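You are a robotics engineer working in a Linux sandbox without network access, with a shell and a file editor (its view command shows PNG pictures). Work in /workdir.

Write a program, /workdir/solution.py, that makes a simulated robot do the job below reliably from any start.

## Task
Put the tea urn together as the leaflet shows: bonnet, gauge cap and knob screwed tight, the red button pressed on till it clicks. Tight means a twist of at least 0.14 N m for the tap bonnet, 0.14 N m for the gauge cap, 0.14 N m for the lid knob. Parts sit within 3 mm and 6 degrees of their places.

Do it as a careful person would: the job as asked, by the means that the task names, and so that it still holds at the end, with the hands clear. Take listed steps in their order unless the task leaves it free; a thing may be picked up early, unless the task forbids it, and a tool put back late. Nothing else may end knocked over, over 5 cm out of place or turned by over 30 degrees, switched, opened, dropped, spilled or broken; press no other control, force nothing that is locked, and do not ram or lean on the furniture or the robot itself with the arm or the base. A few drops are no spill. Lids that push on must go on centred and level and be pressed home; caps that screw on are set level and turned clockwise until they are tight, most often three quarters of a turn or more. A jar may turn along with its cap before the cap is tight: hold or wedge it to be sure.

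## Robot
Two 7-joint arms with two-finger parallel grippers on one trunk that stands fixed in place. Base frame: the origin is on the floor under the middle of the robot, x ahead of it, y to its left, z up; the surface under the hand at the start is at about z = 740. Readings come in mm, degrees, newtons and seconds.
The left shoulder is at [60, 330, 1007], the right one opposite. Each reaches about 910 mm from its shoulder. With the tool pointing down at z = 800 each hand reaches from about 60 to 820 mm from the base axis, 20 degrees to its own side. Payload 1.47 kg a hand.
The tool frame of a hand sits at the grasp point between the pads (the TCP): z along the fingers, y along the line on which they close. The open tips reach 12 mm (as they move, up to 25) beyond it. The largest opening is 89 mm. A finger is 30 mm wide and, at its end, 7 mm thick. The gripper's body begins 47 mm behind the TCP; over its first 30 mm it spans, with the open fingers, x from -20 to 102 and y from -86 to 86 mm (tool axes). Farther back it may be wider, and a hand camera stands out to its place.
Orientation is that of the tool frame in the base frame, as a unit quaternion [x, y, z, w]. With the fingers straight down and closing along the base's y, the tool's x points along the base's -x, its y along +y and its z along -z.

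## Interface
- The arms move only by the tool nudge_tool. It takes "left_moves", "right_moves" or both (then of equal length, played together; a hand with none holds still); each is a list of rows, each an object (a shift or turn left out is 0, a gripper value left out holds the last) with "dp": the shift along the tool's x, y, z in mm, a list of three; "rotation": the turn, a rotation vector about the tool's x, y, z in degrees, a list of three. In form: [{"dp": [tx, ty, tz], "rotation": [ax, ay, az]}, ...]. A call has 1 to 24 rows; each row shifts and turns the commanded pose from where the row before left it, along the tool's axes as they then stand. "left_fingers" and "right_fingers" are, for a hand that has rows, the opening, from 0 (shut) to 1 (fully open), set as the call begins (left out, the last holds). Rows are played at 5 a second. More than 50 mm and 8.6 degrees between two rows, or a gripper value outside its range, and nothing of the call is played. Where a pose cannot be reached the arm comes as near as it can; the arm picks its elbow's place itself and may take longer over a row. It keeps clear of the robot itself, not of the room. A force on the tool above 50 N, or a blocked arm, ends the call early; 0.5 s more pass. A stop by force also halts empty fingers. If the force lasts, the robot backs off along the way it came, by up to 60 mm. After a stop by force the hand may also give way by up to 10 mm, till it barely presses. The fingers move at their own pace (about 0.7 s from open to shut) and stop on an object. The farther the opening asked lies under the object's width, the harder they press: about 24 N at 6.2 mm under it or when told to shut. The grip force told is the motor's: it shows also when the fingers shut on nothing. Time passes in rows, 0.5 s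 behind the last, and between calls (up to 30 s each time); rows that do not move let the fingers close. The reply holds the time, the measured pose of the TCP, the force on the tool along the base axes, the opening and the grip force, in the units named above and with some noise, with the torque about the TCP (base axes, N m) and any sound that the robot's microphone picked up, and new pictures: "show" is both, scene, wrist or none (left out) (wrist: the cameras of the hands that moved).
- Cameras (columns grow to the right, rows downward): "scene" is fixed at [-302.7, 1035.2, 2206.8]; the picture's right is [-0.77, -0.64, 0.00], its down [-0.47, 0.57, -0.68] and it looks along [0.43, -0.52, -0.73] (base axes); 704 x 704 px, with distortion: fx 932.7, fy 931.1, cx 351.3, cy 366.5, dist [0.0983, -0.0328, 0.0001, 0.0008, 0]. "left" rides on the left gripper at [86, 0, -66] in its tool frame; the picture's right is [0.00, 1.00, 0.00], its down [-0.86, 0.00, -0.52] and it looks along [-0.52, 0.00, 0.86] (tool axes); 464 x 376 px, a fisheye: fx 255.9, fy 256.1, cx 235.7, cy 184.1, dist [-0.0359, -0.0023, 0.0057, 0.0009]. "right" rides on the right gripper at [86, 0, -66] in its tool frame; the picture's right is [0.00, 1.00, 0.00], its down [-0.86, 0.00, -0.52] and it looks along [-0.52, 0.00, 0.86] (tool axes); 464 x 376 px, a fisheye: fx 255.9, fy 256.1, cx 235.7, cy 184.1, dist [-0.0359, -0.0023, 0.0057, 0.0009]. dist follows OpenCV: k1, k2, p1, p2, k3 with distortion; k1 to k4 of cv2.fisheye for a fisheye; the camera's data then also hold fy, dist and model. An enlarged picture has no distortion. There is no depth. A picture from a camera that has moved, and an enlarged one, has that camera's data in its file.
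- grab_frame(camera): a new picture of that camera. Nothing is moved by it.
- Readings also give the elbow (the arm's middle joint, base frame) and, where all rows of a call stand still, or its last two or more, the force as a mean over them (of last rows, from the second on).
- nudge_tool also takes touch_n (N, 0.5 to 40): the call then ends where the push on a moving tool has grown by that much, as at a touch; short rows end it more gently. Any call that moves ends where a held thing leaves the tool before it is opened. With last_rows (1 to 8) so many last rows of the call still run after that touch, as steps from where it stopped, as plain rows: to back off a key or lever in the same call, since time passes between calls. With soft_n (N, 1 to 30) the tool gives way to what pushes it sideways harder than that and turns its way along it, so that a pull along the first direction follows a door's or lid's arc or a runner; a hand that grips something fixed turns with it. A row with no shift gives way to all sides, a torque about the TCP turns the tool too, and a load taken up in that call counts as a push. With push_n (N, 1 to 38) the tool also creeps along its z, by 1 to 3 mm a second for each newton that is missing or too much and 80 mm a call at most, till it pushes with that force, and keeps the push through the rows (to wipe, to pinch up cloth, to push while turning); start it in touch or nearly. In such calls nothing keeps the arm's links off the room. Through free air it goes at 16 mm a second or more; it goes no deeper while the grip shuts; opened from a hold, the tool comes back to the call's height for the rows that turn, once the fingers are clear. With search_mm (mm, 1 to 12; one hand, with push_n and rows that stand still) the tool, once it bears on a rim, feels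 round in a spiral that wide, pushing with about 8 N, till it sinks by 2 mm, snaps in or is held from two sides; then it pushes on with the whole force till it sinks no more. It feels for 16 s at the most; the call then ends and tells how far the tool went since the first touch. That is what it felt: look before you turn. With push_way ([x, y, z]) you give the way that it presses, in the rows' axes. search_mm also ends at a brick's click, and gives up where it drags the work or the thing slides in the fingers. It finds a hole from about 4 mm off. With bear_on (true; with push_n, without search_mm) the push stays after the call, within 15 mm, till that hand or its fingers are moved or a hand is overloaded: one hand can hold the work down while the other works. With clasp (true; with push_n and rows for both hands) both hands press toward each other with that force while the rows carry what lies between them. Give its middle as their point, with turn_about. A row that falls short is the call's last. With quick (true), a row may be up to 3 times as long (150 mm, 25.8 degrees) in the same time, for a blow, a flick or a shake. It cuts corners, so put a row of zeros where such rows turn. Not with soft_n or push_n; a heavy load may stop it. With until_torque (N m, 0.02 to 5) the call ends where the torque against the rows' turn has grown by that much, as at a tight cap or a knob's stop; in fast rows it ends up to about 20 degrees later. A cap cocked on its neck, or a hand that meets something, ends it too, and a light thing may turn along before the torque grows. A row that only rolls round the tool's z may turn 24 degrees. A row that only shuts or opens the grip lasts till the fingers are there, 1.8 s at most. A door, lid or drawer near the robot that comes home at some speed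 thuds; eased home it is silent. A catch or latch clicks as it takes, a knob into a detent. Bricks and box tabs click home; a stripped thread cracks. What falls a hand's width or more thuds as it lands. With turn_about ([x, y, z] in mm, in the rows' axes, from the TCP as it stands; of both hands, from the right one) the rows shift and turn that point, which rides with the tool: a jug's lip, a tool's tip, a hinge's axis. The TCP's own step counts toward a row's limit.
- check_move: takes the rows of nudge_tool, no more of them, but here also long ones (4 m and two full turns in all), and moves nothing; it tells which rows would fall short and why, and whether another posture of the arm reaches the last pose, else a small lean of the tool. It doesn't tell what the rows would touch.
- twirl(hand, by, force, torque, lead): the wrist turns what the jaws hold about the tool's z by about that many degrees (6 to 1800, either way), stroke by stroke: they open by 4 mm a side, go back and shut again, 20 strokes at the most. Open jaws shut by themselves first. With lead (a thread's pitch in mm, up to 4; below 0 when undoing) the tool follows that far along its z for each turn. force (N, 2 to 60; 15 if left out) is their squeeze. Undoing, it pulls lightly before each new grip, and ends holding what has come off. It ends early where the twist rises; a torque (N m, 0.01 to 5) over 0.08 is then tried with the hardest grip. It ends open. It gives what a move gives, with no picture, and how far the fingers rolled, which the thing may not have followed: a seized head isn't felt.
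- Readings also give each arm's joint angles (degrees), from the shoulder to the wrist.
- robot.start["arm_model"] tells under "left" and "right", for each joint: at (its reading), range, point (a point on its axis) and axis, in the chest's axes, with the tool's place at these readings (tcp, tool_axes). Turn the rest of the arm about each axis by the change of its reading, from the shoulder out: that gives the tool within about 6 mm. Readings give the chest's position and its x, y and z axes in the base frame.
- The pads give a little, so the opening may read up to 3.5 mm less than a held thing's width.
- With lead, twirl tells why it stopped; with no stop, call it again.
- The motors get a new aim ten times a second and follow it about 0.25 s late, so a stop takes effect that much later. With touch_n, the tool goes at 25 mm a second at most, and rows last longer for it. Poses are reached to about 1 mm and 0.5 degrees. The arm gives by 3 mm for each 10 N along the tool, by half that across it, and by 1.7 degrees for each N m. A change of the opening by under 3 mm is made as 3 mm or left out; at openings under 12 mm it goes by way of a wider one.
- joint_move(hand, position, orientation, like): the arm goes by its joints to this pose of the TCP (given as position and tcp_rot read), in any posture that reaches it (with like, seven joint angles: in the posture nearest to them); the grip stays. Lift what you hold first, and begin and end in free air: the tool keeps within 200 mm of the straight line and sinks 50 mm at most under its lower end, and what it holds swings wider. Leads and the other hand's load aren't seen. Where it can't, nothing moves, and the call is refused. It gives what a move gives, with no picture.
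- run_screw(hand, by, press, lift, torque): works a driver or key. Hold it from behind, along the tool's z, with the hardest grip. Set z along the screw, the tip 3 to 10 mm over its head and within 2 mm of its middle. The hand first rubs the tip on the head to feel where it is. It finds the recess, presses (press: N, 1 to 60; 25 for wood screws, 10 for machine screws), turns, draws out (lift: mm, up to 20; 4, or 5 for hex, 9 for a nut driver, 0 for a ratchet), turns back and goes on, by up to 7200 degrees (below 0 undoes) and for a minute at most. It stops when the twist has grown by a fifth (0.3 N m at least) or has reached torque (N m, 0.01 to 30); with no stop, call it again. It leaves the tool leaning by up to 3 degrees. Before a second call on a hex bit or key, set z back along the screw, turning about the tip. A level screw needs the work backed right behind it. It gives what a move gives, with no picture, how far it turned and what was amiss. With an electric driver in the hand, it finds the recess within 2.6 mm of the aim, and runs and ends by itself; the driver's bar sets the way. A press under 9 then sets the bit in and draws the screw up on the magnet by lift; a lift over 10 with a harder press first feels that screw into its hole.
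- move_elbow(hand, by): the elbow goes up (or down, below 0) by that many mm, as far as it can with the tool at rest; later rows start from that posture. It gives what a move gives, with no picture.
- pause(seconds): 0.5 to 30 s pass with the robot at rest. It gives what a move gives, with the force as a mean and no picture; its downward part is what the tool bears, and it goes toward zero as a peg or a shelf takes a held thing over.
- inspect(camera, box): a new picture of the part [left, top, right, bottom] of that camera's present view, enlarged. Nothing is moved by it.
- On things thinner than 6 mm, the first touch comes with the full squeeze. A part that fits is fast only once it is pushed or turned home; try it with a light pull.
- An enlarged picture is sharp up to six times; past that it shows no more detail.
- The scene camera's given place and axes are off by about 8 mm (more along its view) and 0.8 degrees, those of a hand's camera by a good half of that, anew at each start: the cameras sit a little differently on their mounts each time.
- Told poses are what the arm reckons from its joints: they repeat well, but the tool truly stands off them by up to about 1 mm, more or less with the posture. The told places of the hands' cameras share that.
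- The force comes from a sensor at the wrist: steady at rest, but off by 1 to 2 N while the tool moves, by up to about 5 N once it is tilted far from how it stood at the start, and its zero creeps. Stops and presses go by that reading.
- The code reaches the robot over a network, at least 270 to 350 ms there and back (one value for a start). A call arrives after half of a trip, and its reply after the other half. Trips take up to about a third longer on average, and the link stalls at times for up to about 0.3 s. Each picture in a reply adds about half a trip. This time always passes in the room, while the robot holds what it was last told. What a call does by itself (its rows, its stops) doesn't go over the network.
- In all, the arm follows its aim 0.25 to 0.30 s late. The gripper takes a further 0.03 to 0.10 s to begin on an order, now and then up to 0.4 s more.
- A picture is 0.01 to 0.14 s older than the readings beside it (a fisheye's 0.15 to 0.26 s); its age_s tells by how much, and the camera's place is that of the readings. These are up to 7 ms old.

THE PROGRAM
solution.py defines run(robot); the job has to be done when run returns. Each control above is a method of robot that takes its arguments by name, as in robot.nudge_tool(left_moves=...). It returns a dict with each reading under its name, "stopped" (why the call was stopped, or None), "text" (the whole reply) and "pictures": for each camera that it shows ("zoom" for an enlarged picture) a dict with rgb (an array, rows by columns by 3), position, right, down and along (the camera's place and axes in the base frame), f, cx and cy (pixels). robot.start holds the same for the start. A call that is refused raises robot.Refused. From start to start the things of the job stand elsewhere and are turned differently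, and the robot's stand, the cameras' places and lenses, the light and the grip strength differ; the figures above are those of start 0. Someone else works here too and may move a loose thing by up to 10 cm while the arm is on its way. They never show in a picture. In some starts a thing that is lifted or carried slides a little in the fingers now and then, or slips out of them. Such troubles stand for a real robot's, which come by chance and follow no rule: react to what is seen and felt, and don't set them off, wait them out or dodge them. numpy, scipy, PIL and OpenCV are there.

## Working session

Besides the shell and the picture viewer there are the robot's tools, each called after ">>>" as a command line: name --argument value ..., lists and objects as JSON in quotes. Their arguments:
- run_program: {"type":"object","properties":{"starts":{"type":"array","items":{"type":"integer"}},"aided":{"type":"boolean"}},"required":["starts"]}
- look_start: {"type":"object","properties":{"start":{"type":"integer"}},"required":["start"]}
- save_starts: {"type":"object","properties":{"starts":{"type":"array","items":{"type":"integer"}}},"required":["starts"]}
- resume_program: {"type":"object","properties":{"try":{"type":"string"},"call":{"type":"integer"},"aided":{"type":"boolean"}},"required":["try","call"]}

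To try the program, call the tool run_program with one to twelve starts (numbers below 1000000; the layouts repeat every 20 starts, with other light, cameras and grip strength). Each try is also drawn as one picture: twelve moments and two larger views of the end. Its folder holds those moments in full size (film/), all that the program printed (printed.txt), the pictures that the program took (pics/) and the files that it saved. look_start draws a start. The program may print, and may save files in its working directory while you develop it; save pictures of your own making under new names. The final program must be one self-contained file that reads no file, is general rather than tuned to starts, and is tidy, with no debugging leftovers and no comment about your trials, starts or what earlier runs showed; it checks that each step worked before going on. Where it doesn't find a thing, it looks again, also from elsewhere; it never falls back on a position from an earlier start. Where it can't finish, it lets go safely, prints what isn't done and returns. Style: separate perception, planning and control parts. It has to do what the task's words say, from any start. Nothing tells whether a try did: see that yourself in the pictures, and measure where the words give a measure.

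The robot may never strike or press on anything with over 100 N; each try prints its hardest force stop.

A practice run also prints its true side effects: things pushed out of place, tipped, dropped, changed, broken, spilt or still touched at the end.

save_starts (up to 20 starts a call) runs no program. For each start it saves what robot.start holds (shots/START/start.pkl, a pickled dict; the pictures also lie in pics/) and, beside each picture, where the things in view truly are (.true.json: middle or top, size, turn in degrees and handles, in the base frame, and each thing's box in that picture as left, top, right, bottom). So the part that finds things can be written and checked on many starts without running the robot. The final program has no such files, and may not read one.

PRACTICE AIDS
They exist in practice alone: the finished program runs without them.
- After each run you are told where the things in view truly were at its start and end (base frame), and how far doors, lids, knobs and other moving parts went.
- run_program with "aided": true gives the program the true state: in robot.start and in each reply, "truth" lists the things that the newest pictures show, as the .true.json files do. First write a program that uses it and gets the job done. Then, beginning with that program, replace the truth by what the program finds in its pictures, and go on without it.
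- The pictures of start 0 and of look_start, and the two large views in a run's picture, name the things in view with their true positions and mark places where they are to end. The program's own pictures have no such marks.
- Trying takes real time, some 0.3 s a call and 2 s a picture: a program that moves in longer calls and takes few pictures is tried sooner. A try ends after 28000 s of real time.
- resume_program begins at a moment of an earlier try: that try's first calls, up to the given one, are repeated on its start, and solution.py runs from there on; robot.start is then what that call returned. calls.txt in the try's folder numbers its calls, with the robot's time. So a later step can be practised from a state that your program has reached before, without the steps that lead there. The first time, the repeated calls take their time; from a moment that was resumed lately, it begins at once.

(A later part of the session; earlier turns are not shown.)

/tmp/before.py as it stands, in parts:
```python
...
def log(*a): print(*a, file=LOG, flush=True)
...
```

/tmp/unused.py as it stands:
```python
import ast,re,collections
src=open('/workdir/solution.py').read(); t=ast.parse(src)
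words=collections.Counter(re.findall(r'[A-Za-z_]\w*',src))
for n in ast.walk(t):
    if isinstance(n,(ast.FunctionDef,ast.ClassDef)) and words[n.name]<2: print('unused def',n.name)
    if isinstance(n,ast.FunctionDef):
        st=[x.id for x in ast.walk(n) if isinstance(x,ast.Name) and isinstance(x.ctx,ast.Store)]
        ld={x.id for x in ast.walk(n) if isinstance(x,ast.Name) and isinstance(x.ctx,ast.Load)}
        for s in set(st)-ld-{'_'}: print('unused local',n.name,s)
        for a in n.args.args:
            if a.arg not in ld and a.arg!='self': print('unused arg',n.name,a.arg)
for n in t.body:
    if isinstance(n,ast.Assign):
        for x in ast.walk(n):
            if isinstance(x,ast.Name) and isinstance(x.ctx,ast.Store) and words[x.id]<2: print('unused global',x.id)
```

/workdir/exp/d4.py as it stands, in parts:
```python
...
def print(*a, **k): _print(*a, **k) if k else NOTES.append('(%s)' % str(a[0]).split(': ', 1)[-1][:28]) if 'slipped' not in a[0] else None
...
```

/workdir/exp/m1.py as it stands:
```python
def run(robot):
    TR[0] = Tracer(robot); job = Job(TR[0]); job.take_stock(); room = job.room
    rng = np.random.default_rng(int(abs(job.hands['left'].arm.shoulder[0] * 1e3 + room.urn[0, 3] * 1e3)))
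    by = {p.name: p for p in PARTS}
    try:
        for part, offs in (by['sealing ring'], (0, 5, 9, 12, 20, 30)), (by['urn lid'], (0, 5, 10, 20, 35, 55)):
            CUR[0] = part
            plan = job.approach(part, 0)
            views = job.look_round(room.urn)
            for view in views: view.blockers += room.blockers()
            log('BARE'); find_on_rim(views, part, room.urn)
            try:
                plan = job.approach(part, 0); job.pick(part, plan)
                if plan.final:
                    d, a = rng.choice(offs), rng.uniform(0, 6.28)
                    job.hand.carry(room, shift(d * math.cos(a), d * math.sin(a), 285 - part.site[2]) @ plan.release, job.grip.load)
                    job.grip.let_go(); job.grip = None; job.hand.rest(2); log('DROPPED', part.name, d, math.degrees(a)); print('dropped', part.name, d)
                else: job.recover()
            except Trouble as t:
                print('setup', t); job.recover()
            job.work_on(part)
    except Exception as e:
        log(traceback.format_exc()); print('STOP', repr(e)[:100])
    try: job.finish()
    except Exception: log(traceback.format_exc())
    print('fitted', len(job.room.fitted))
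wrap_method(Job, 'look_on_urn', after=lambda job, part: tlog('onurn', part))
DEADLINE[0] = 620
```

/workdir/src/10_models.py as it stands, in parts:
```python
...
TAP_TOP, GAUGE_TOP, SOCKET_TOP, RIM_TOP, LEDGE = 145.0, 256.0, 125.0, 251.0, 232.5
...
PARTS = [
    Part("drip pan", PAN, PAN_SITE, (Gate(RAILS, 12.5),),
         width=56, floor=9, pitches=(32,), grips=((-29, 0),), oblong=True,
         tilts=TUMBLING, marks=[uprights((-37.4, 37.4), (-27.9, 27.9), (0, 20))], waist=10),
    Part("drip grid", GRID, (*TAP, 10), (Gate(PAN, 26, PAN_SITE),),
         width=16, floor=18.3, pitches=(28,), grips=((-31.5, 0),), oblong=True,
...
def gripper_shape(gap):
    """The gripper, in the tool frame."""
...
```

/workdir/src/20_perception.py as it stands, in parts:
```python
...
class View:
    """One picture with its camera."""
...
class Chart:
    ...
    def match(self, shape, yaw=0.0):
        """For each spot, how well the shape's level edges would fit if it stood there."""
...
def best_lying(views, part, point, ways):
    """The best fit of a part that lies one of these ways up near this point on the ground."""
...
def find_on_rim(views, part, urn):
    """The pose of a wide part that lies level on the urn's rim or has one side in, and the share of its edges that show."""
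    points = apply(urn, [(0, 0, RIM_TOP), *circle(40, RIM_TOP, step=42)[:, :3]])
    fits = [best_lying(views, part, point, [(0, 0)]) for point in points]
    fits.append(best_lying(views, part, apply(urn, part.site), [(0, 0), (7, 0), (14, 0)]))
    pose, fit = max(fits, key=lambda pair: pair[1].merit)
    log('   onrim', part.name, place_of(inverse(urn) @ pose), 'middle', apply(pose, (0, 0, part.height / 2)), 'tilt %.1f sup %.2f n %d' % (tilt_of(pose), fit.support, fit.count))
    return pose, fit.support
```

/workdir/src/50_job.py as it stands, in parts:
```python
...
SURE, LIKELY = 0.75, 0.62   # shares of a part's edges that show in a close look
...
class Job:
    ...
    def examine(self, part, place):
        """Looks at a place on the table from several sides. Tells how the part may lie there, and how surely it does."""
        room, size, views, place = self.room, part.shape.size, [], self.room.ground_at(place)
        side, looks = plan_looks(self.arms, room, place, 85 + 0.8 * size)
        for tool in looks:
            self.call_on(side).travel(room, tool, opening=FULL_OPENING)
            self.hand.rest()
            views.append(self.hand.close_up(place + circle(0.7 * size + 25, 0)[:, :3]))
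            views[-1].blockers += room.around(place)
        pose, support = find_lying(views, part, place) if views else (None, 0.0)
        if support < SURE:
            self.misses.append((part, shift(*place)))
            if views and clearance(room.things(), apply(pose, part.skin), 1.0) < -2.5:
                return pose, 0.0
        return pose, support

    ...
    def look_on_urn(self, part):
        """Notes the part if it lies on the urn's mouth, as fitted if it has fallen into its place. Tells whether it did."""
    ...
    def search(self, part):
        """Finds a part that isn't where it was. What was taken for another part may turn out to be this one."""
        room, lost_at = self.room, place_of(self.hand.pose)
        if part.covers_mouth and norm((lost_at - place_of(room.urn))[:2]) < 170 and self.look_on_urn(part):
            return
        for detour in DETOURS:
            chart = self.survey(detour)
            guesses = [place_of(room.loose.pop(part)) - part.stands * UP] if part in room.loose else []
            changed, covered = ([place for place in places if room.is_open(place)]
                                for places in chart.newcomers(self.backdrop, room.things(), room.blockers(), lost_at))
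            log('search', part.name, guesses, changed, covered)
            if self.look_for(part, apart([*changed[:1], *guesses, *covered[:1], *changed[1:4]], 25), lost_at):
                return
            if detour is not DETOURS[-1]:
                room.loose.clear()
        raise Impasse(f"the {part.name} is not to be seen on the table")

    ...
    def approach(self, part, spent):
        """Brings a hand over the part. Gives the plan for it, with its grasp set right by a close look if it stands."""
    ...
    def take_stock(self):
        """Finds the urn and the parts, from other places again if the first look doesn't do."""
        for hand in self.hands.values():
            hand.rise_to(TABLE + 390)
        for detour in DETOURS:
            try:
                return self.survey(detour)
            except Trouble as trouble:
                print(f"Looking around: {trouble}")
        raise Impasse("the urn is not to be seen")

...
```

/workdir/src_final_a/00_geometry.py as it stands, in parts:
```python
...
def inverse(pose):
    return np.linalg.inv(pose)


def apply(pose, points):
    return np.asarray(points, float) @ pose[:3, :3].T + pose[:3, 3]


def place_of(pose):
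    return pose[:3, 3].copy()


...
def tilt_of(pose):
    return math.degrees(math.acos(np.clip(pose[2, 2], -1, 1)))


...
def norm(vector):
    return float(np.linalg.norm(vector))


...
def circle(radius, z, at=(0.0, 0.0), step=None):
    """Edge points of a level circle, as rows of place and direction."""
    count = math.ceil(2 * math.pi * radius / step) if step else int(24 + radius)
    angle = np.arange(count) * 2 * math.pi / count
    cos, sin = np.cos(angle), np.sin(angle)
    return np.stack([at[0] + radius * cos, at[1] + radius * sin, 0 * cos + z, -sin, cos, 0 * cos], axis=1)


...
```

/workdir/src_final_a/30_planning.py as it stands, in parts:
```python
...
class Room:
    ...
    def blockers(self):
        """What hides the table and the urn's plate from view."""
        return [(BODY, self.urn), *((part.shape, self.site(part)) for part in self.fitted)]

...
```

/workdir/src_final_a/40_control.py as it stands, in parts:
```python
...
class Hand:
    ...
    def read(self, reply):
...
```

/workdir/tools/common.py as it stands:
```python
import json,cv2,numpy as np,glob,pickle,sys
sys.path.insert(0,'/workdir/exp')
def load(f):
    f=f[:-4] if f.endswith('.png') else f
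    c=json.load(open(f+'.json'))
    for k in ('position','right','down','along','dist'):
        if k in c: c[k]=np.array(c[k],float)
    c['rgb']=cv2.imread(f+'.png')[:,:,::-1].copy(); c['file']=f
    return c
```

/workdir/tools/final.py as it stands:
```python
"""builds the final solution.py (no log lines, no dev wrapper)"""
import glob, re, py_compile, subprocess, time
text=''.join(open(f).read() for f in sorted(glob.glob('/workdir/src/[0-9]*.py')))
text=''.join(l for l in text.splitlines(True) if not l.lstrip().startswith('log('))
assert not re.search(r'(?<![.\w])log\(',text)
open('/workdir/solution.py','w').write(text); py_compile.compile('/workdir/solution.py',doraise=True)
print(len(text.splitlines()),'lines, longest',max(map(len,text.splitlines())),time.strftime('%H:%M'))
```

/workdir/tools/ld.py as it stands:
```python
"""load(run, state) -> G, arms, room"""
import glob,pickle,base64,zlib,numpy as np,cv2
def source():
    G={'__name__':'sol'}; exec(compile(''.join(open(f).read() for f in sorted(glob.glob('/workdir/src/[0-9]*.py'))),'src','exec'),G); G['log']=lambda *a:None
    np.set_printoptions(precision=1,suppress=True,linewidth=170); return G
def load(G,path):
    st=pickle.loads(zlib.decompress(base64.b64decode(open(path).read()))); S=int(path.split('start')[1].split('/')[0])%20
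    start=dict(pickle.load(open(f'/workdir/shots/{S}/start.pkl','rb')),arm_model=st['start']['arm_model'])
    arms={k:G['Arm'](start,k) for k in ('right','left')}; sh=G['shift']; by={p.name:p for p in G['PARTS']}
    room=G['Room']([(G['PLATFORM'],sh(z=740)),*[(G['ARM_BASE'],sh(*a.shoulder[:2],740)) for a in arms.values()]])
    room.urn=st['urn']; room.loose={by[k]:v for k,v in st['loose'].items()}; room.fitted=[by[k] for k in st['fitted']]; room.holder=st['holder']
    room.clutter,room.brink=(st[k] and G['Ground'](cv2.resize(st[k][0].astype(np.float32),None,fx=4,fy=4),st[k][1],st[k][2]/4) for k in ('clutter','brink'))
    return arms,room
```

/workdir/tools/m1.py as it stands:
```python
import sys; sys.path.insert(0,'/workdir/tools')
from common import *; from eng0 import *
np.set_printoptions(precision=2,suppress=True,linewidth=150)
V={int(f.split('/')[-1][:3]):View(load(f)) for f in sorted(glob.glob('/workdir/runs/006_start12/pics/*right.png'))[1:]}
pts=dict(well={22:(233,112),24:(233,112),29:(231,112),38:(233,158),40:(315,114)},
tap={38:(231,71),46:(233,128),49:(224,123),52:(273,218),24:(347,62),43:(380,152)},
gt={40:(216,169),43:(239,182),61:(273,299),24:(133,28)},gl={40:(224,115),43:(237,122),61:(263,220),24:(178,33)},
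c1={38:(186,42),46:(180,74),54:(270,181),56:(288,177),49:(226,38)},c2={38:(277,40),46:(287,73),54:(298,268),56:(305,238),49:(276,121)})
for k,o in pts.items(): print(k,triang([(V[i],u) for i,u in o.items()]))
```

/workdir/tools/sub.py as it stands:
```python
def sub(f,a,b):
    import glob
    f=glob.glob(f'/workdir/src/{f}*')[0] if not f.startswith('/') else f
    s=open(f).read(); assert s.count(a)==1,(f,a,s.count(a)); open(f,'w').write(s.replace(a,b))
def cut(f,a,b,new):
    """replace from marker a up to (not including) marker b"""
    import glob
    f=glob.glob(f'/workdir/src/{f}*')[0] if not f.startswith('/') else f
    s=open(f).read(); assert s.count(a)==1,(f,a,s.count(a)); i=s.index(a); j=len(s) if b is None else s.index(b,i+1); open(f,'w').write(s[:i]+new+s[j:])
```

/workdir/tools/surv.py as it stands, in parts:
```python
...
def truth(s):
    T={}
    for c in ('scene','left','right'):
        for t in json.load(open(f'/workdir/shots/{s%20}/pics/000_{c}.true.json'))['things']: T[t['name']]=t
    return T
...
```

```bash
cd /workdir; for d in runs/039_*; do echo == $d; grep -h "BARE\|onrim\|DROPPED\|TRUTH onurn\|TROUBLE" $d/log.txt | cut -c1-150 | sed 's/  */ /g' | paste -sd' ' | sed 's/BARE/\nBARE/g; s/DROPPED/\n  DROPPED/g' | grep . | cut -c1-330; done | head -60
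```

```text
== runs/039_start100
BARE  onrim sealing ring [ -0.37 0.33 232.79] middle [559.4 50.41 977.79] tilt 0.4 sup 0.74 n 1053 
  DROPPED sealing ring 5 91.7646075882479  onrim sealing ring [ -0.31 0.29 233.59] middle [559.46 50.33 978.59] tilt 0.1 sup 0.93 n 1039  TRUTH onurn sealing ring [560.0, 50.0, 978.0] z [973.0, 983.0] tilt 0 yaw -48.0 age 0 
BARE  onrim urn lid [ -1.61 0.53 249.38] middle [ 557.98 50.63 1008.88] tilt 0.5 sup 0.59 n 728 
  DROPPED urn lid 10 67.65666193533745  onrim urn lid [ 4.01 9.25 249.34] middle [ 562.71 57.15 1008.7 ] tilt 7.0 sup 0.93 n 722  TRUTH onurn urn lid [563.0, 57.0, 1009.0] z [975.0, 1042.0] tilt 7 yaw 10.0 age 0
== runs/039_start101
BARE  onrim sealing ring [ 0.1 0.29 232.84] middle [609.83 -49.49 977.84] tilt 0.1 sup 0.74 n 1066 
  DROPPED sealing ring 0 26.942672804746493  onrim sealing ring [ 0.18 -0.97 232.55] middle [609.89 -50.79 977.55] tilt 0.3 sup 0.92 n 1071  TRUTH onurn sealing ring [610.0, -51.0, 978.0] z [973.0, 983.0] tilt 0 yaw 124.0 age 0 
BARE  onrim urn lid [ 0.62 -1.29 250.29] middle [ 610.8 -51.9 1009.77] tilt 2.8 sup 0.60 n 725 
  DROPPED urn lid 55 215.21202694789497  onrim urn lid [-45.67 -31.35 251.49] middle [ 564.1 -81.13 1010.99] tilt 0.1 sup 0.95 n 721  TRUTH onurn urn lid [564.0, -82.0, 1010.0] z [991.0, 1030.0] tilt 0 yaw -153.0 age 0
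== runs/039_start102
BARE  onrim sealing ring [ -0.38 0.63 232.58] middle [558.98 51.21 977.58] tilt 0.5 sup 0.71 n 1039 
  DROPPED sealing ring 30 137.25968383680828  onrim sealing ring [-25.47 19.39 251.35] middle [533.87 69.87 996.35] tilt 0.1 sup 0.99 n 1135  TRUTH onurn sealing ring [535.0, 69.0, 996.0] z [991.0, 1001.0] tilt 0 yaw 30.0 age 0 
BARE  onrim urn lid [ -1.43 0.11 249.58] middle [ 557.81 50.53 1009.08] tilt 0.1 sup 0.58 n 726 
  DROPPED urn lid 5 199.0764786217015  onrim urn lid [ -6.35 -3.01 249.7 ] middle [ 554.29 48.21 1009.14] tilt 4.7 sup 0.89 n 728  TRUTH onurn urn lid [555.0, 48.0, 1009.0] z [983.0, 1035.0] tilt 5 yaw -59.0 age 0
== runs/039_start104
BARE  onrim sealing ring [ 0.09 0.66 232.6 ] middle [459.66 -0.29 977.6 ] tilt 0.4 sup 0.68 n 1079 
  DROPPED sealing ring 12 35.350939583040265  onrim sealing ring [ 6.22 10.25 247.47] middle [465.03 8.08 992.26] tilt 16.6 sup 0.91 n 1097  TRUTH onurn sealing ring [465.0, 8.0, 992.0] z [957.0, 1027.0] tilt 17 yaw -11.0 age 0 
BARE  onrim urn lid [ -0.96 0.98 248.87] middle [ 458.54 0.16 1008.37] tilt 0.7 sup 0.56 n 727 
  DROPPED urn lid 5 12.223037226445275  onrim urn lid [ 4.6 0.52 249. ] middle [ 462.95 -0.24 1008.45] tilt 3.9 sup 0.88 n 730  TRUTH onurn urn lid [463.0, 0.0, 1008.0] z [981.0, 1035.0] tilt 4 yaw -53.0 age 0
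== runs/039_start105
BARE  onrim sealing ring [ -0.13 0.45 232.59] middle [459.44 50.76 977.59] tilt 0.6 sup 0.75 n 1053 
  DROPPED sealing ring 30 161.19695010313484  onrim sealing ring [-31.5 1.76 251.6 ] middle [428.1 52.05 996.6 ] tilt 0.3 sup 0.99 n 1146  TRUTH onurn sealing ring [429.0, 52.0, 996.0] z [991.0, 1001.0] tilt 0 yaw 87.0 age 0 
BARE  onrim urn lid [ -1.06 0.29 249.09] middle [ 458.24 50.59 1008.59] tilt 0.4 sup 0.59 n 729 
  DROPPED urn lid 0 213.18469987288782  onrim urn lid [ -0.27 -1.09 245.76] middle [ 459.54 49.67 1005.25] tilt 2.0 sup 0.81 n 728  TRUTH onurn urn lid [460.0, 49.0, 1002.0] z [983.0, 1022.0] tilt 0 yaw -42.0 age 0
== runs/039_start106
BARE  onrim sealing ring [ 0.27 0.13 232.37] middle [510.34 -49.43 977.37] tilt 0.2 sup 0.74 n 1071 
  DROPPED sealing ring 0 299.82580880370006  onrim sealing ring [ 0.77 -1.27 233.01] middle [510.86 -50.89 978. ] tilt 0.7 sup 0.93 n 1087  TRUTH onurn sealing ring [511.0, -51.0, 978.0] z [973.0, 983.0] tilt 0 yaw 141.0 age 0 
BARE  onrim urn lid [ -0.45 0.68 248.92] middle [ 509.51 -48.74 1008.42] tilt 0.5 sup 0.61 n 727 
  DROPPED urn lid 5 7.897237110306929  onrim urn lid [ 4.42 0.14 248.81] middle [ 513.31 -49.47 1008.28] tilt 3.5 sup 0.91 n 728  TRUTH onurn urn lid [513.0, -50.0, 1008.0] z [981.0, 1034.0] tilt 4 yaw -37.0 age 0
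== runs/039_start107
BARE  onrim sealing ring [ -0.42 -0.35 232.65] middle [459.8 -50.01 977.65] tilt 0.3 sup 0.75 n 1079 
  DROPPED sealing ring 20 125.38346474091848  onrim sealing ring [-12.46 18.5 252.21] middle [448.41 -32.29 997.04] tilt 15.1 sup 0.97 n 1114  TRUTH onurn sealing ring [449.0, -32.0, 997.0] z [963.0, 1031.0] tilt 15 yaw -95.0 age 0 
BARE  onrim urn lid [ -1.07 0.17 249.65] middle [ 458.62 -49.58 1009.15] tilt 0.4 sup 0.66 n 730 
  DROPPED urn lid 10 19.152772770728113  onrim urn lid [ 8.44 2.65 249.09] middle [ 466.22 -47.88 1008.48] tilt 5.9 sup 0.96 n 729  TRUTH onurn urn lid [467.0, -48.0, 1008.0] z [981.0, 1036.0] tilt 6 yaw -71.0 age 0
== runs/039_start114
BARE  onrim sealing ring [ 0.28 0.65 232.4 ] middle [559.99 0.74 977.4 ] tilt 0.8 sup 0.74 n 1010 
  DROPPED sealing ring 20 213.6490679049273  onrim sealing ring [-18.42 -8.95 251.01] middle [541.3 -8.96 996.01] tilt 0.4 sup 0.97 n 1147  TRUTH onurn sealing ring [542.0, -9.0, 996.0] z [991.0, 1001.0] tilt 0 yaw 148.0 age 0 
BARE  onrim urn lid [ -0.68 0.11 248.38] middle [ 558.63 0.77 1007.88] tilt 0.5 sup 0.63 n 728 
  DROPPED urn lid 5 326.9362223620389  onrim urn lid [ 2.35 -3.81 249.19] middle [ 561.06 -2.1 1008.64] tilt 4.1 sup 0.90 n 727  TRUTH onurn urn lid [561.0, -2.0, 1008.0] z [982.0, 1034.0] tilt 4 yaw -65.0 age 0 TROUBLE urn lid it slipped out of the fingers  onrim urn lid [ 0.49 -5.26 249.26] middle [ 559.99 -3.44 1008.72] tilt 
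```

```bash
cd /workdir; cat > /tmp/e4.py <<'EOF'
exec(open('/workdir/tools/sub.py').read())
sub('50','''        if part.covers_mouth and norm((lost_at - place_of(room.urn))[:2]) < 170 and self.look_on_urn(part):
            return
''','')
sub('50','''*changed[1:4]], 25), lost_at):
                return
''','''*changed[1:4]], 25), lost_at):
                return
            if part.covers_mouth and self.look_on_urn(part):
                return
''')
sub('50','''        if support < SURE:
            return False
        if norm(place_of(pose - room''','''        if support < 0.8:   # the urn's own rim passes for most of such a part's edges
            return False
        if norm(place_of(pose - room''')
sub('50','''is not to be seen on the table")''','''is not to be seen")''')
EOF
python3 /tmp/e4.py; diff src_final_a/50_job.py src/50_job.py; python3 - <<'EOF'
s=open('/workdir/exp/m1.py').read()
a=s.index("            plan = job.approach(part, 0)\n            views"); b=s.index("            try:\n                plan = job.approach")
s=s[:a]+s[b:]
s=s.replace("(0, 5, 9, 12, 20, 30)","(10, 12, 20, 30)").replace("(0, 5, 10, 20, 35, 55)","(10, 20, 35, 55)").replace("DEADLINE[0] = 620","DEADLINE[0] = 1100")
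open('/workdir/exp/m2.py','w').write(s)
EOF
bash tools/dev.sh exp/m2.py
```

```text
56a57,59
>     def look_round(self, urn):
>         return self.look_from((apply(urn, (ahead, ahead / 3, 345)), yaw) for ahead, yaw in AROUND_URN)
> 
61,62c64
<         views = self.look_from((apply(urn, (ahead, ahead / 3, 345)), yaw) for ahead, yaw in AROUND_URN)
<         mount, urn, support = calibrate(views, urn)
---
>         mount, urn, support = calibrate(self.look_round(urn), urn)
124a127,140
>     def look_on_urn(self, part):
>         """Notes the part if it lies on the urn's mouth, as fitted if it has fallen into its place. Tells whether it did."""
>         room, views = self.room, self.look_round(self.room.urn)
>         for view in views:
>             view.blockers += room.blockers()
>         pose, support = find_on_rim(views, part, room.urn)
>         if support < 0.8:   # the urn's own rim passes for most of such a part's edges
>             return False
>         if norm(place_of(pose - room.site(part))) < 3 and tilt_of(pose) < 2:
>             room.fitted.append(part)
>         else:
>             room.loose[part] = pose
>         return True
> 
135a152,153
>             if part.covers_mouth and self.look_on_urn(part):
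>                 return
138c156
<         raise Impasse(f"the {part.name} is not to be seen on the table")
---
>         raise Impasse(f"the {part.name} is not to be seen")
357a376,377
>                 if part in self.room.fitted:
>                     return
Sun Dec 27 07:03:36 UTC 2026
```

>>> run_program --starts '[101,104,106,114]' --aided true

```text
start 101: the program ran to its end; ended at 642 s after 302 calls; force stops 0; side effects: none; picture: runs/040_start101/film.png
truly, at the start (base frame, mm): drip pan middle [708.0, 409.0, 750.0], turned -175.0 degrees; drip grid middle [528.0, 411.0, 753.0], turned 29.0 degrees; tap plunger middle [419.0, 355.0, 763.0], turned -136.0 degrees; tap spring middle [695.0, -381.0, 746.0], turned 123.0 degrees; gauge tube middle [821.0, -487.0, 822.0], turned -72.0 degrees; pump stem middle [696.0, 209.0, 801.0], turned 16.0 degrees; leaf basket middle [578.0, 107.0, 762.0], turned 89.0 degrees; white filter disc middle [579.0, 292.0, 756.0], turned 165.0 degrees; water spreader middle [418.0, 168.0, 748.0], turned 88.0 degrees; sealing ring middle [461.0, -520.0, 745.0], turned 73.0 degrees; urn lid middle [504.0, -319.0, 759.0], turned -178.0 degrees; tap bonnet middle [629.0, -296.0, 748.0], turned 48.0 degrees; red tap button middle [362.0, -262.0, 747.0], turned 75.0 degrees; gauge cap middle [650.0, -536.0, 754.0], turned 151.0 degrees; lid knob middle [386.0, -201.0, 751.0], turned 89.0 degrees; tea urn middle [560.0, -68.0, 868.0], turned -90.0 degrees
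truly, at the end (base frame, mm): drip pan middle [708.0, 409.0, 750.0], turned -175.0 degrees; drip grid middle [528.0, 411.0, 753.0], turned 29.0 degrees; tap plunger middle [419.0, 355.0, 763.0], turned -136.0 degrees; tap spring middle [695.0, -381.0, 746.0], turned 123.0 degrees; gauge tube middle [821.0, -487.0, 822.0], turned -72.0 degrees; pump stem middle [696.0, 209.0, 801.0], turned 16.0 degrees; leaf basket middle [578.0, 107.0, 762.0], turned 89.0 degrees; white filter disc middle [579.0, 292.0, 756.0], turned 165.0 degrees; water spreader middle [418.0, 168.0, 748.0], turned 88.0 degrees; urn lid middle [610.0, -50.0, 1002.0], turned -166.0 degrees; tap bonnet middle [629.0, -296.0, 748.0], turned 48.0 degrees; red tap button middle [362.0, -262.0, 747.0], turned 75.0 degrees; gauge cap middle [650.0, -536.0, 754.0], turned 151.0 degrees; lid knob middle [386.0, -201.0, 751.0], turned 89.0 degrees
dropped sealing ring 12
dropped urn lid 10
fitted 2

start 104: the program ran to its end; ended at 1107 s after 538 calls; force stops 0; side effects: none; picture: runs/040_start104/film.png
truly, at the start (base frame, mm): drip pan middle [535.0, 420.0, 750.0], turned -94.0 degrees; drip grid middle [535.0, 511.0, 753.0], turned -51.0 degrees; tap plunger middle [245.0, 148.0, 763.0], turned -160.0 degrees; tap spring middle [508.0, -418.0, 746.0], turned 137.0 degrees; gauge tube middle [564.0, -474.0, 822.0], turned -94.0 degrees; pump stem middle [606.0, 285.0, 801.0], turned 154.0 degrees; leaf basket middle [525.0, 175.0, 762.0], turned -90.0 degrees; white filter disc middle [390.0, 423.0, 756.0], turned 134.0 degrees; water spreader middle [337.0, 193.0, 748.0], turned -82.0 degrees; sealing ring middle [335.0, -485.0, 745.0], turned -96.0 degrees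; urn lid middle [420.0, -282.0, 759.0], turned -93.0 degrees; tap bonnet middle [246.0, -288.0, 748.0], turned -18.0 degrees; red tap button middle [542.0, -295.0, 747.0], turned 149.0 degrees; gauge cap middle [667.0, -303.0, 754.0], turned -156.0 degrees; lid knob middle [591.0, -177.0, 751.0], turned -97.0 degrees; tea urn middle [410.0, -18.0, 868.0], turned -90.0 degrees
truly, at the end (base frame, mm): drip pan middle [535.0, 420.0, 750.0], turned -94.0 degrees; drip grid middle [535.0, 511.0, 753.0], turned -51.0 degrees; tap plunger middle [245.0, 148.0, 763.0], turned -160.0 degrees; tap spring middle [508.0, -418.0, 746.0], turned 137.0 degrees; gauge tube middle [564.0, -474.0, 822.0], turned -94.0 degrees; pump stem middle [606.0, 285.0, 801.0], turned 154.0 degrees; leaf basket middle [525.0, 175.0, 762.0], turned -90.0 degrees; white filter disc middle [390.0, 423.0, 756.0], turned 134.0 degrees; water spreader middle [337.0, 193.0, 748.0], turned -82.0 degrees; sealing ring middle [467.0, -10.0, 993.0], turned -9.0 degrees; urn lid middle [420.0, -282.0, 759.0], turned -93.0 degrees; tap bonnet middle [246.0, -288.0, 748.0], turned -18.0 degrees; red tap button middle [542.0, -295.0, 747.0], turned 149.0 degrees; gauge cap middle [667.0, -303.0, 754.0], turned -156.0 degrees; lid knob middle [591.0, -177.0, 751.0], turned -97.0 degrees; empty tier middle [385.0, -660.0, 765.0], turned -90.0 degrees
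dropped sealing ring 12
STOP RuntimeError('clock')
fitted 0

start 106: the program ran to its end; ended at 1113 s after 467 calls; force stops 0; side effects: none; picture: runs/040_start106/film.png
truly, at the start (base frame, mm): drip pan middle [561.0, 425.0, 750.0], turned 25.0 degrees; drip grid middle [448.0, 396.0, 753.0], turned -86.0 degrees; tap plunger middle [497.0, 225.0, 763.0], turned 141.0 degrees; tap spring middle [629.0, -70.0, 746.0], turned 115.0 degrees; gauge tube middle [718.0, -414.0, 822.0], turned -66.0 degrees; pump stem middle [590.0, 277.0, 801.0], turned -35.0 degrees; leaf basket middle [572.0, 119.0, 762.0], turned -88.0 degrees; white filter disc middle [352.0, 276.0, 756.0], turned -63.0 degrees; water spreader middle [421.0, 129.0, 748.0], turned -91.0 degrees; sealing ring middle [452.0, -497.0, 745.0], turned 90.0 degrees; urn lid middle [458.0, -306.0, 759.0], turned -79.0 degrees; tap bonnet middle [284.0, -169.0, 748.0], turned 143.0 degrees; red tap button middle [614.0, -373.0, 747.0], turned 162.0 degrees; gauge cap middle [325.0, -345.0, 754.0], turned 176.0 degrees; lid knob middle [630.0, -500.0, 751.0], turned 107.0 degrees; tea urn middle [460.0, -68.0, 868.0], turned -90.0 degrees
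truly, at the end (base frame, mm): drip pan middle [561.0, 425.0, 750.0], turned 25.0 degrees; drip grid middle [448.0, 396.0, 753.0], turned -86.0 degrees; tap plunger middle [497.0, 225.0, 763.0], turned 141.0 degrees; gauge tube middle [718.0, -414.0, 822.0], turned -66.0 degrees; pump stem middle [590.0, 277.0, 801.0], turned -35.0 degrees; leaf basket middle [562.0, 140.0, 762.0], turned -89.0 degrees; white filter disc middle [352.0, 276.0, 756.0], turned -63.0 degrees; water spreader middle [421.0, 129.0, 748.0], turned -91.0 degrees; urn lid middle [635.0, 40.0, 759.0], turned -53.0 degrees; tap bonnet middle [284.0, -169.0, 748.0], turned 143.0 degrees; red tap button middle [614.0, -373.0, 747.0], turned 162.0 degrees; gauge cap middle [325.0, -345.0, 754.0], turned 176.0 degrees; lid knob middle [630.0, -500.0, 751.0], turned 107.0 degrees; empty tier middle [435.0, -710.0, 765.0], turned -90.0 degrees; green chutney pot middle [533.0, -615.0, 753.0], turned -90.0 degrees; red tin lid middle [445.0, 739.0, 746.0], turned -90.0 degrees
dropped sealing ring 12
dropped urn lid 55
STOP RuntimeError('clock')
fitted 1

start 114: the program ran to its end; ended at 663 s after 322 calls; force stops 0; side effects: none; picture: runs/040_start114/film.png
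truly, at the start (base frame, mm): drip pan middle [569.0, 410.0, 750.0], turned 174.0 degrees; drip grid middle [373.0, 493.0, 753.0], turned 110.0 degrees; tap plunger middle [343.0, 103.0, 763.0], turned -20.0 degrees; tap spring middle [721.0, 103.0, 746.0], turned 145.0 degrees; gauge tube middle [601.0, -442.0, 822.0], turned -92.0 degrees; pump stem middle [370.0, 201.0, 801.0], turned 162.0 degrees; leaf basket middle [650.0, 249.0, 762.0], turned -70.0 degrees; white filter disc middle [398.0, 322.0, 756.0], turned 103.0 degrees; water spreader middle [488.0, 183.0, 748.0], turned -96.0 degrees; sealing ring middle [430.0, -482.0, 745.0], turned 92.0 degrees; urn lid middle [580.0, -253.0, 759.0], turned -88.0 degrees; tap bonnet middle [339.0, 10.0, 748.0], turned 80.0 degrees; red tap button middle [710.0, -460.0, 747.0], turned 27.0 degrees; gauge cap middle [769.0, -106.0, 754.0], turned 75.0 degrees; lid knob middle [744.0, 25.0, 751.0], turned -85.0 degrees; tea urn middle [510.0, -18.0, 868.0], turned -90.0 degrees
truly, at the end (base frame, mm): drip pan middle [569.0, 410.0, 750.0], turned 174.0 degrees; drip grid middle [373.0, 493.0, 753.0], turned 110.0 degrees; tap plunger middle [343.0, 103.0, 763.0], turned -20.0 degrees; tap spring middle [721.0, 103.0, 746.0], turned 145.0 degrees; gauge tube middle [601.0, -442.0, 822.0], turned -92.0 degrees; pump stem middle [370.0, 201.0, 801.0], turned 162.0 degrees; leaf basket middle [650.0, 249.0, 762.0], turned -70.0 degrees; white filter disc middle [398.0, 322.0, 756.0], turned 103.0 degrees; water spreader middle [488.0, 183.0, 748.0], turned -96.0 degrees; sealing ring middle [560.0, 1.0, 978.0], turned 132.0 degrees; urn lid middle [560.0, -1.0, 1002.0], turned -74.0 degrees; tap bonnet middle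 [339.0, 10.0, 748.0], turned 80.0 degrees; red tap button middle [710.0, -460.0, 747.0], turned 27.0 degrees; gauge cap middle [769.0, -106.0, 754.0], turned 75.0 degrees; lid knob middle [744.0, 25.0, 751.0], turned -85.0 degrees; empty tier middle [485.0, -660.0, 765.0], turned -90.0 degrees
setup the fingers don't hold the sealing ring: they stand at 0.0 mm
sealing ring: the sealing ring is not where it was seen
dropped urn lid 20
fitted 2
```

```bash
cd /workdir; for d in runs/040_start104 runs/040_start106 runs/040_start101; do echo == $d; grep -h "onrim\|DROPPED\|TRUTH onurn\|TROUBLE\|^search\| found \|^plan\|STOP" $d/log.txt | sed 's/  */ /g; s/array//g' | cut -c1-190 | head -42; done
```

```text
== runs/040_start104
plan sealing ring right pitch 0 -> 0 yaw 135 -> -140 risk 3 cost 5 tilt 0 final
DROPPED sealing ring 12 334.05254825848374
search sealing ring [] [([ 695.84, -109.51, 740. ]), ([ 839.5, -560.5, 740. ]), ([ 586. , -707.5, 740. ]), ([ 719.5, -704.5, 740. ]), ([ 655. , -758.5, 740. ])] [([ 839.5, -560.5, 740. ]), (
 found sealing ring [631.39 -83.65 775.23] tilt 19 low 4.5 sup 0.19
 found sealing ring [ 830.32 -553.87 774.66] tilt 22 low -0.3 sup 0.41
 found sealing ring [ 518.09 -697.14 772.11] tilt 22 low -2.7 sup 0.41
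 found sealing ring [ 762.89 -761.84 775.97] tilt 23 low 0.3 sup 0.55
 onrim sealing ring [ 7.66 -9.55 251.97] middle [466.39 -9.35 996.74] tilt 17.4 sup 0.74 n 1168
 TRUTH onurn sealing ring [467.0, -10.0, 993.0] z [946.0, 1039.0] tilt 22 yaw -9.0 age 0
search sealing ring [] [([ 713.58, -173.29, 740. ]), ([813.11, 43.49, 740. ]), ([ 604.19, -713.4 , 740. ]), ([ 692.5, -742. , 740. ]), ([ 412. , -728.5, 740. ]), ([ 437.96, -653.56, 740. ]),
 found sealing ring [ 692.96 -155.06 774.94] tilt 21 low 1.7 sup 0.15
 found sealing ring [ 536.48 -709.7 775.21] tilt 20 low 3.5 sup 0.36
 found sealing ring [822.96 86.87 774.23] tilt 22 low -0.2 sup 0.55
 found sealing ring [ 685.68 -771.7 777.54] tilt 21 low 4.0 sup 0.48
 onrim sealing ring [ 7.56 -9.57 251.95] middle [466.28 -9.35 996.72] tilt 17.5 sup 0.75 n 1173
 TRUTH onurn sealing ring [467.0, -10.0, 993.0] z [946.0, 1039.0] tilt 22 yaw -9.0 age 0
search sealing ring [] [([848.42, 54.29, 740. ]), ([204.25, 56. , 740. ]), ([698.5, -31. , 740. ]), ([ 848.04, -106.7 , 740. ]), ([ 589.55, -716.77, 740. ]), ([ 500.67, -691.27, 740. ]), ([ 
 found sealing ring [803.82 121.76 775.21] tilt 22 low 0.2 sup 0.39
 found sealing ring [206.28 -1.22 772.13] tilt 21 low -0.5 sup 0.20
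== runs/040_start106
plan sealing ring right pitch 0 -> 0 yaw 150 -> -160 risk 2 cost 4 tilt 0 final
DROPPED sealing ring 12 139.34917606964376
search sealing ring [] [([ 418.06, -179.93, 740. ]), ([ 399.25, -112.75, 740. ])] []
 found sealing ring [ 386.03 -205.15 774.2 ] tilt 21 low 0.9 sup 0.33
 found sealing ring [392.56 -51.7 782.67] tilt 23 low 7.4 sup 0.45
 onrim sealing ring [ -9.24 4.06 246.52] middle [502.03 -46. 991.35] tilt 15.0 sup 0.92 n 1129
 TRUTH onurn sealing ring [502.0, -47.0, 991.0] z [960.0, 1022.0] tilt 15 yaw 141.0 age 0
plan sealing ring right pitch 15 -> 0 yaw -125 -> -140 risk 4 cost 6 tilt 15 final
plan urn lid right pitch 0 -> 0 yaw -180 -> -140 risk 2 cost 4 tilt 0 final
DROPPED urn lid 55 53.37083739915427
search urn lid [] [([539.51, 57.04, 740. ]), ([614.61, -13.48, 740. ])] [([539.51, 57.04, 740. ]), ([610., -10., 740.])]
 found urn lid [520.98 58.28 788.57] tilt 25 low -3.1 sup 0.48
 found urn lid [556.67 -39.62 789.08] tilt 20 low 3.3 sup 0.65
 onrim urn lid [ -1.1 -0.96 249.75] middle [ 508.79 -50.35 1009.25] tilt 0.2 sup 0.60 n 727
 TRUTH onurn urn lid [635.0, 40.0, 759.0] z [695.0, 822.0] tilt 155 yaw -53.0 age 0
search urn lid [] [([640.65, 37.37, 740. ]), ([570.67, 186.93, 740. ]), ([560.5, 138.5, 740. ]), ([875.6 , -22.49, 740. ]), ([922.29, 128.37, 740. ]), ([ 798.38, -345.6 , 740. ]), ([903.69, 
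 found urn lid [635.26 26.37 789.52] tilt 24 low -0.4 sup 0.61
 found urn lid [542.06 132.55 793.67] tilt 23 low 4.8 sup 0.35
 found urn lid [574.41 171.07 788.22] tilt 22 low 0.8 sup 0.34
 found urn lid [863.61 -32.63 787.72] tilt 22 low -0.4 sup 0.57
 onrim urn lid [ -0.36 -0.09 248.93] middle [ 509.42 -49.4 1008.43] tilt 0.3 sup 0.61 n 727
 TRUTH onurn urn lid [635.0, 40.0, 759.0] z [695.0, 822.0] tilt 155 yaw -53.0 age 0
search urn lid [] [([722.41, 19.63, 740. ]), ([548.47, 187.84, 740. ]), ([560.5, 138.5, 740. ]), ([929.5 , 122.75, 740. ]), ([220.75, -94. , 740. ]), ([ 625.44, -725.09, 740. ]), ([221.5 , -
 found urn lid [726.64 35.14 789.18] tilt 23 low -0.1 sup 0.56
 found urn lid [590.55 150.77 793.68] tilt 27 low 0.3 sup 0.31
== runs/040_start101
plan sealing ring right pitch 0 -> 0 yaw 150 -> -160 risk 2 cost 4 tilt 0 final
DROPPED sealing ring 12 40.56497003086224
search sealing ring [] [([ 784.31, -115.05, 740. ]), ([ 589., -712., 740.])] [([ 807.18, -126.31, 740. ]), ([ 589., -712., 740.])]
 found sealing ring [763.95 -92.76 774.07] tilt 22 low -0.1 sup 0.25
 found sealing ring [819.32 -59.63 776.13] tilt 19 low 6.0 sup 0.28
 found sealing ring [ 564.82 -757.98 776.83] tilt 23 low 1.0 sup 0.37
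 onrim sealing ring [ 11.5 4.06 247.85] middle [619.75 -46.21 992.62] tilt 17.4 sup 0.96 n 1119
 TRUTH onurn sealing ring [620.0, -47.0, 992.0] z [958.0, 1026.0] tilt 18 yaw 119.0 age 0
plan sealing ring right pitch 17 -> 0 yaw -125 -> -160 risk 4 cost 6 tilt 17 final
plan urn lid right pitch 0 -> 0 yaw -180 -> -160 risk 2 cost 4 tilt 0 final
DROPPED urn lid 10 71.56786784120773
search urn lid [] [([746.79, -10.09, 740. ]), ([920.5 , 40.25, 740. ]), ([ 836.5, -514. , 740. ])] [([920.5 , 40.25, 740. ]), ([ 836.5, -514. , 740. ])]
 found urn lid [ 819.07 -528.57 760.81] tilt 2 low -1.9 sup 0.32
 onrim urn lid [ 1.68 9.66 249.76] middle [ 610.9 -42.19 1009.12] tilt 6.8 sup 0.92 n 724
 TRUTH onurn urn lid [611.0, -43.0, 1009.0] z [976.0, 1041.0] tilt 7 yaw -156.0 age 0
plan urn lid right pitch 7 -> 0 yaw -150 -> -160 risk 8 cost 10 tilt 7 final
#295 630s nudge r 19 {'touch_n': 3.5} p [ 610.2 -49.8 1027.5] yaw -160.1 f [ 0.6 0.9 -0.3] m [-0.05 0.03 0.04] gap 20.0 24.8 q 29 30 -2 66 1 84 7 STOP in row 17 (right hand): touch; 's line,
#296 632s nudge r 6 {'touch_n': 3.5} p [ 610.2 -49.7 1027.5] yaw -160.1 f [-0.2 0.2 1.5] m [-0.21 0.1 -0.01] gap 20.0 24.5 q 29 30 -2 66 1 84 7 STOP in row 5 (right hand): touch; 's line, as
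```

```bash
cd /workdir; cat > /tmp/e5.py <<'EOF'
exec(open('/workdir/tools/sub.py').read())
sub('20','''    points = apply(urn, [(0, 0, RIM_TOP), *circle(40, RIM_TOP, step=42)[:, :3]])
    fits = [best_lying(views, part, point, [(0, 0)]) for point in points]
    fits.append(best_lying(views, part, apply(urn, part.site), [(0, 0), (7, 0), (14, 0)]))
''','''    level = [(point, 0) for point in (part.site, (0, 0, RIM_TOP), *circle(40, RIM_TOP, step=42)[:, :3])]
    tipped = [((0, 0, RIM_TOP - 3 - part.radius * math.sin(math.radians(tilt))), tilt) for tilt in (7, 14, 21)]
    fits = [best_lying(views, part, apply(urn, point), [(tilt, 0)]) for point, tilt in level + tipped]
''')
EOF
python3 /tmp/e5.py; cat > tools/t_rim.py <<'EOF'
import sys,time,glob,json,re,pickle,base64,zlib; sys.path.insert(0,'/workdir/tools')
from ld import *
from PIL import Image
G=source(); globals().update(G); by={p.name:p for p in PARTS}
for d in sys.argv[1:]:
    L=open(d+'/log.txt').read().split('\n'); frames=sorted(f for f in glob.glob(d+'/pics/*.png') if 'zoom' not in f and not f.split('/')[-1].startswith('000'))
    k=0; st=None; seen=set()
    for i,l in enumerate(L):
        if re.match(r'#\d+ grab_frame',l): k+=1
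        if l.startswith('=== state'): st=glob.glob(d+'/state_%03d_*'%int(l.split()[2]))[0]
        if 'onrim' in l:
            name=l.split('onrim ')[1].split(' [')[0]; truth=L[i+1][:90] if 'TRUTH onurn' in L[i+1] else 'bare'
            if (name,truth) in seen: continue
            seen.add((name,truth))
            arms,room=load(G,st); S=pickle.loads(zlib.decompress(base64.b64decode(open(st).read()))); views=[]
            for f in frames[k-4:k]:
                c=json.load(open(f[:-3]+'json')); c['rgb']=np.array(Image.open(f).convert('RGB')); side=f[:-4].split('_')[-1]
                v=View(c,c['position'],S['hands'][side][0]); v.blockers=[(gripper_shape(88.8),v.told@inverse(S['hands'][side][1])),*room.blockers()]; views.append(v)
            t=time.time(); pose,sup=find_on_rim(views,by[name],room.urn)
            print(d[-12:],name,apply(pose,(0,0,by[name].height/2)),'tilt %.0f sup %.2f %.0fs |'%(tilt_of(pose),sup,time.time()-t),truth.split(name)[-1],flush=True)
EOF
export OMP_NUM_THREADS=1; (timeout 280 python3 tools/t_rim.py runs/040_start104 runs/040_start106 runs/039_start105 runs/039_start107 > /tmp/r1 2>&1 &) ; timeout 280 python3 tools/t_rim.py runs/040_start101 runs/039_start104 runs/039_start101 runs/039_start102 > /tmp/r2 2>&1; sleep 5; cat /tmp/r1 /tmp/r2 | cut -c1-170 | head -40
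```

```text
040_start104 sealing ring [466.4  -9.7 993. ] tilt 22 sup 0.96 80s |  [467.0, -10.0, 993.0] z [946.0, 1039.0] tilt 22 yaw -9.0 age 0
040_start106 sealing ring [502.6 -46.2 991.1] tilt 15 sup 0.91 76s |  [502.0, -47.0, 991.0] z [960.0, 1022.0] tilt 15 yaw 141.0 age 
040_start106 urn lid [ 508.4  -50.7 1008.9] tilt 0 sup 0.61 92s |  [635.0, 40.0, 759.0] z [695.0, 822.0] tilt 155 yaw -53.0 age 0
040_start101 sealing ring [619.6 -45.8 992.4] tilt 18 sup 0.96 62s |  [620.0, -47.0, 992.0] z [958.0, 1026.0] tilt 18 yaw 119.0 age 
040_start101 urn lid [ 610.7  -41.6 1009. ] tilt 7 sup 0.93 47s |  [611.0, -43.0, 1009.0] z [976.0, 1041.0] tilt 7 yaw -156.0 age 0
039_start104 sealing ring [459.5   0.5 977.6] tilt 1 sup 0.70 95s | bare
039_start104 sealing ring [465.1   8.6 992.3] tilt 17 sup 0.91 66s |  [465.0, 8.0, 992.0] z [957.0, 1027.0] tilt 17 yaw -11.0 age 0
```

```bash
cd /workdir; pkill -f t_rim.py; cat /tmp/r1 | tail -2 | cut -c1-150; python3 tools/final.py; cp solution.py exp/final_b.py; python3 /tmp/unused.py; diff exp/final_a.py exp/final_b.py; (timeout 200 python3 tools/mock.py 1 2>&1 | tail -3 | cut -c1-200)
```

```text
040_start106 sealing ring [502.6 -46.2 991.1] tilt 15 sup 0.91 76s |  [502.0, -47.0, 991.0] z [960.0, 1022.0] tilt 15 yaw 141.0 age 
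040_start106 urn lid [ 508.4  -50.7 1008.9] tilt 0 sup 0.61 92s |  [635.0, 40.0, 759.0] z [695.0, 822.0] tilt 155 yaw -53.0 age 0
2483 lines, longest 139 07:35
428a429,433
>     def covers_mouth(self):
>         """Whether it is too wide to fall into the urn."""
>         return self.radius > 72
> 
>     @property
1018a1024,1032
> def find_on_rim(views, part, urn):
>     """The pose of a wide part that lies level on the urn's rim or has one side in, and the share of its edges that show."""
>     level = [(point, 0) for point in (part.site, (0, 0, RIM_TOP), *circle(40, RIM_TOP, step=42)[:, :3])]
>     tipped = [((0, 0, RIM_TOP - 3 - part.radius * math.sin(math.radians(tilt))), tilt) for tilt in (7, 14, 21)]
>     fits = [best_lying(views, part, apply(urn, point), [(tilt, 0)]) for point, tilt in level + tipped]
>     pose, fit = max(fits, key=lambda pair: pair[1].merit)
>     return pose, fit.support
> 
> 
2112a2127,2129
>     def look_round(self, urn):
>         return self.look_from((apply(urn, (ahead, ahead / 3, 345)), yaw) for ahead, yaw in AROUND_URN)
> 
2117,2118c2134
<         views = self.look_from((apply(urn, (ahead, ahead / 3, 345)), yaw) for ahead, yaw in AROUND_URN)
<         mount, urn, support = calibrate(views, urn)
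---
>         mount, urn, support = calibrate(self.look_round(urn), urn)
2179a2196,2209
>     def look_on_urn(self, part):
>         """Notes the part if it lies on the urn's mouth, as fitted if it has fallen into its place. Tells whether it did."""
>         room, views = self.room, self.look_round(self.room.urn)
>         for view in views:
>             view.blockers += room.blockers()
>         pose, support = find_on_rim(views, part, room.urn)
>         if support < 0.8:   # the urn's own rim passes for most of such a part's edges
>             return False
>         if norm(place_of(pose - room.site(part))) < 3 and tilt_of(pose) < 2:
>             room.fitted.append(part)
>         else:
>             room.loose[part] = pose
>         return True
> 
2189a2220,2221
>             if part.covers_mouth and self.look_on_urn(part):
>                 return
2192c2224
<         raise Impasse(f"the {part.name} is not to be seen on the table")
---
>         raise Impasse(f"the {part.name} is not to be seen")
2405a2438,2439
>                 if part in self.room.fitted:
>                     return
UNREACHABLE right [ 467.1 -322.7 1130. ] None
The urn is put together.
mock 1 done 1093 s, 611 calls, cpu 32
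```

```bash
cd /workdir && cmp solution.py exp/final_b.py && wc solution.py && python3 -c "import ast;ast.parse(open('solution.py').read())" && ls runs | tail -8
```

```text
  2483  15268 122740 solution.py
039_start105
039_start106
039_start107
039_start114
040_start101
040_start104
040_start106
040_start114
```

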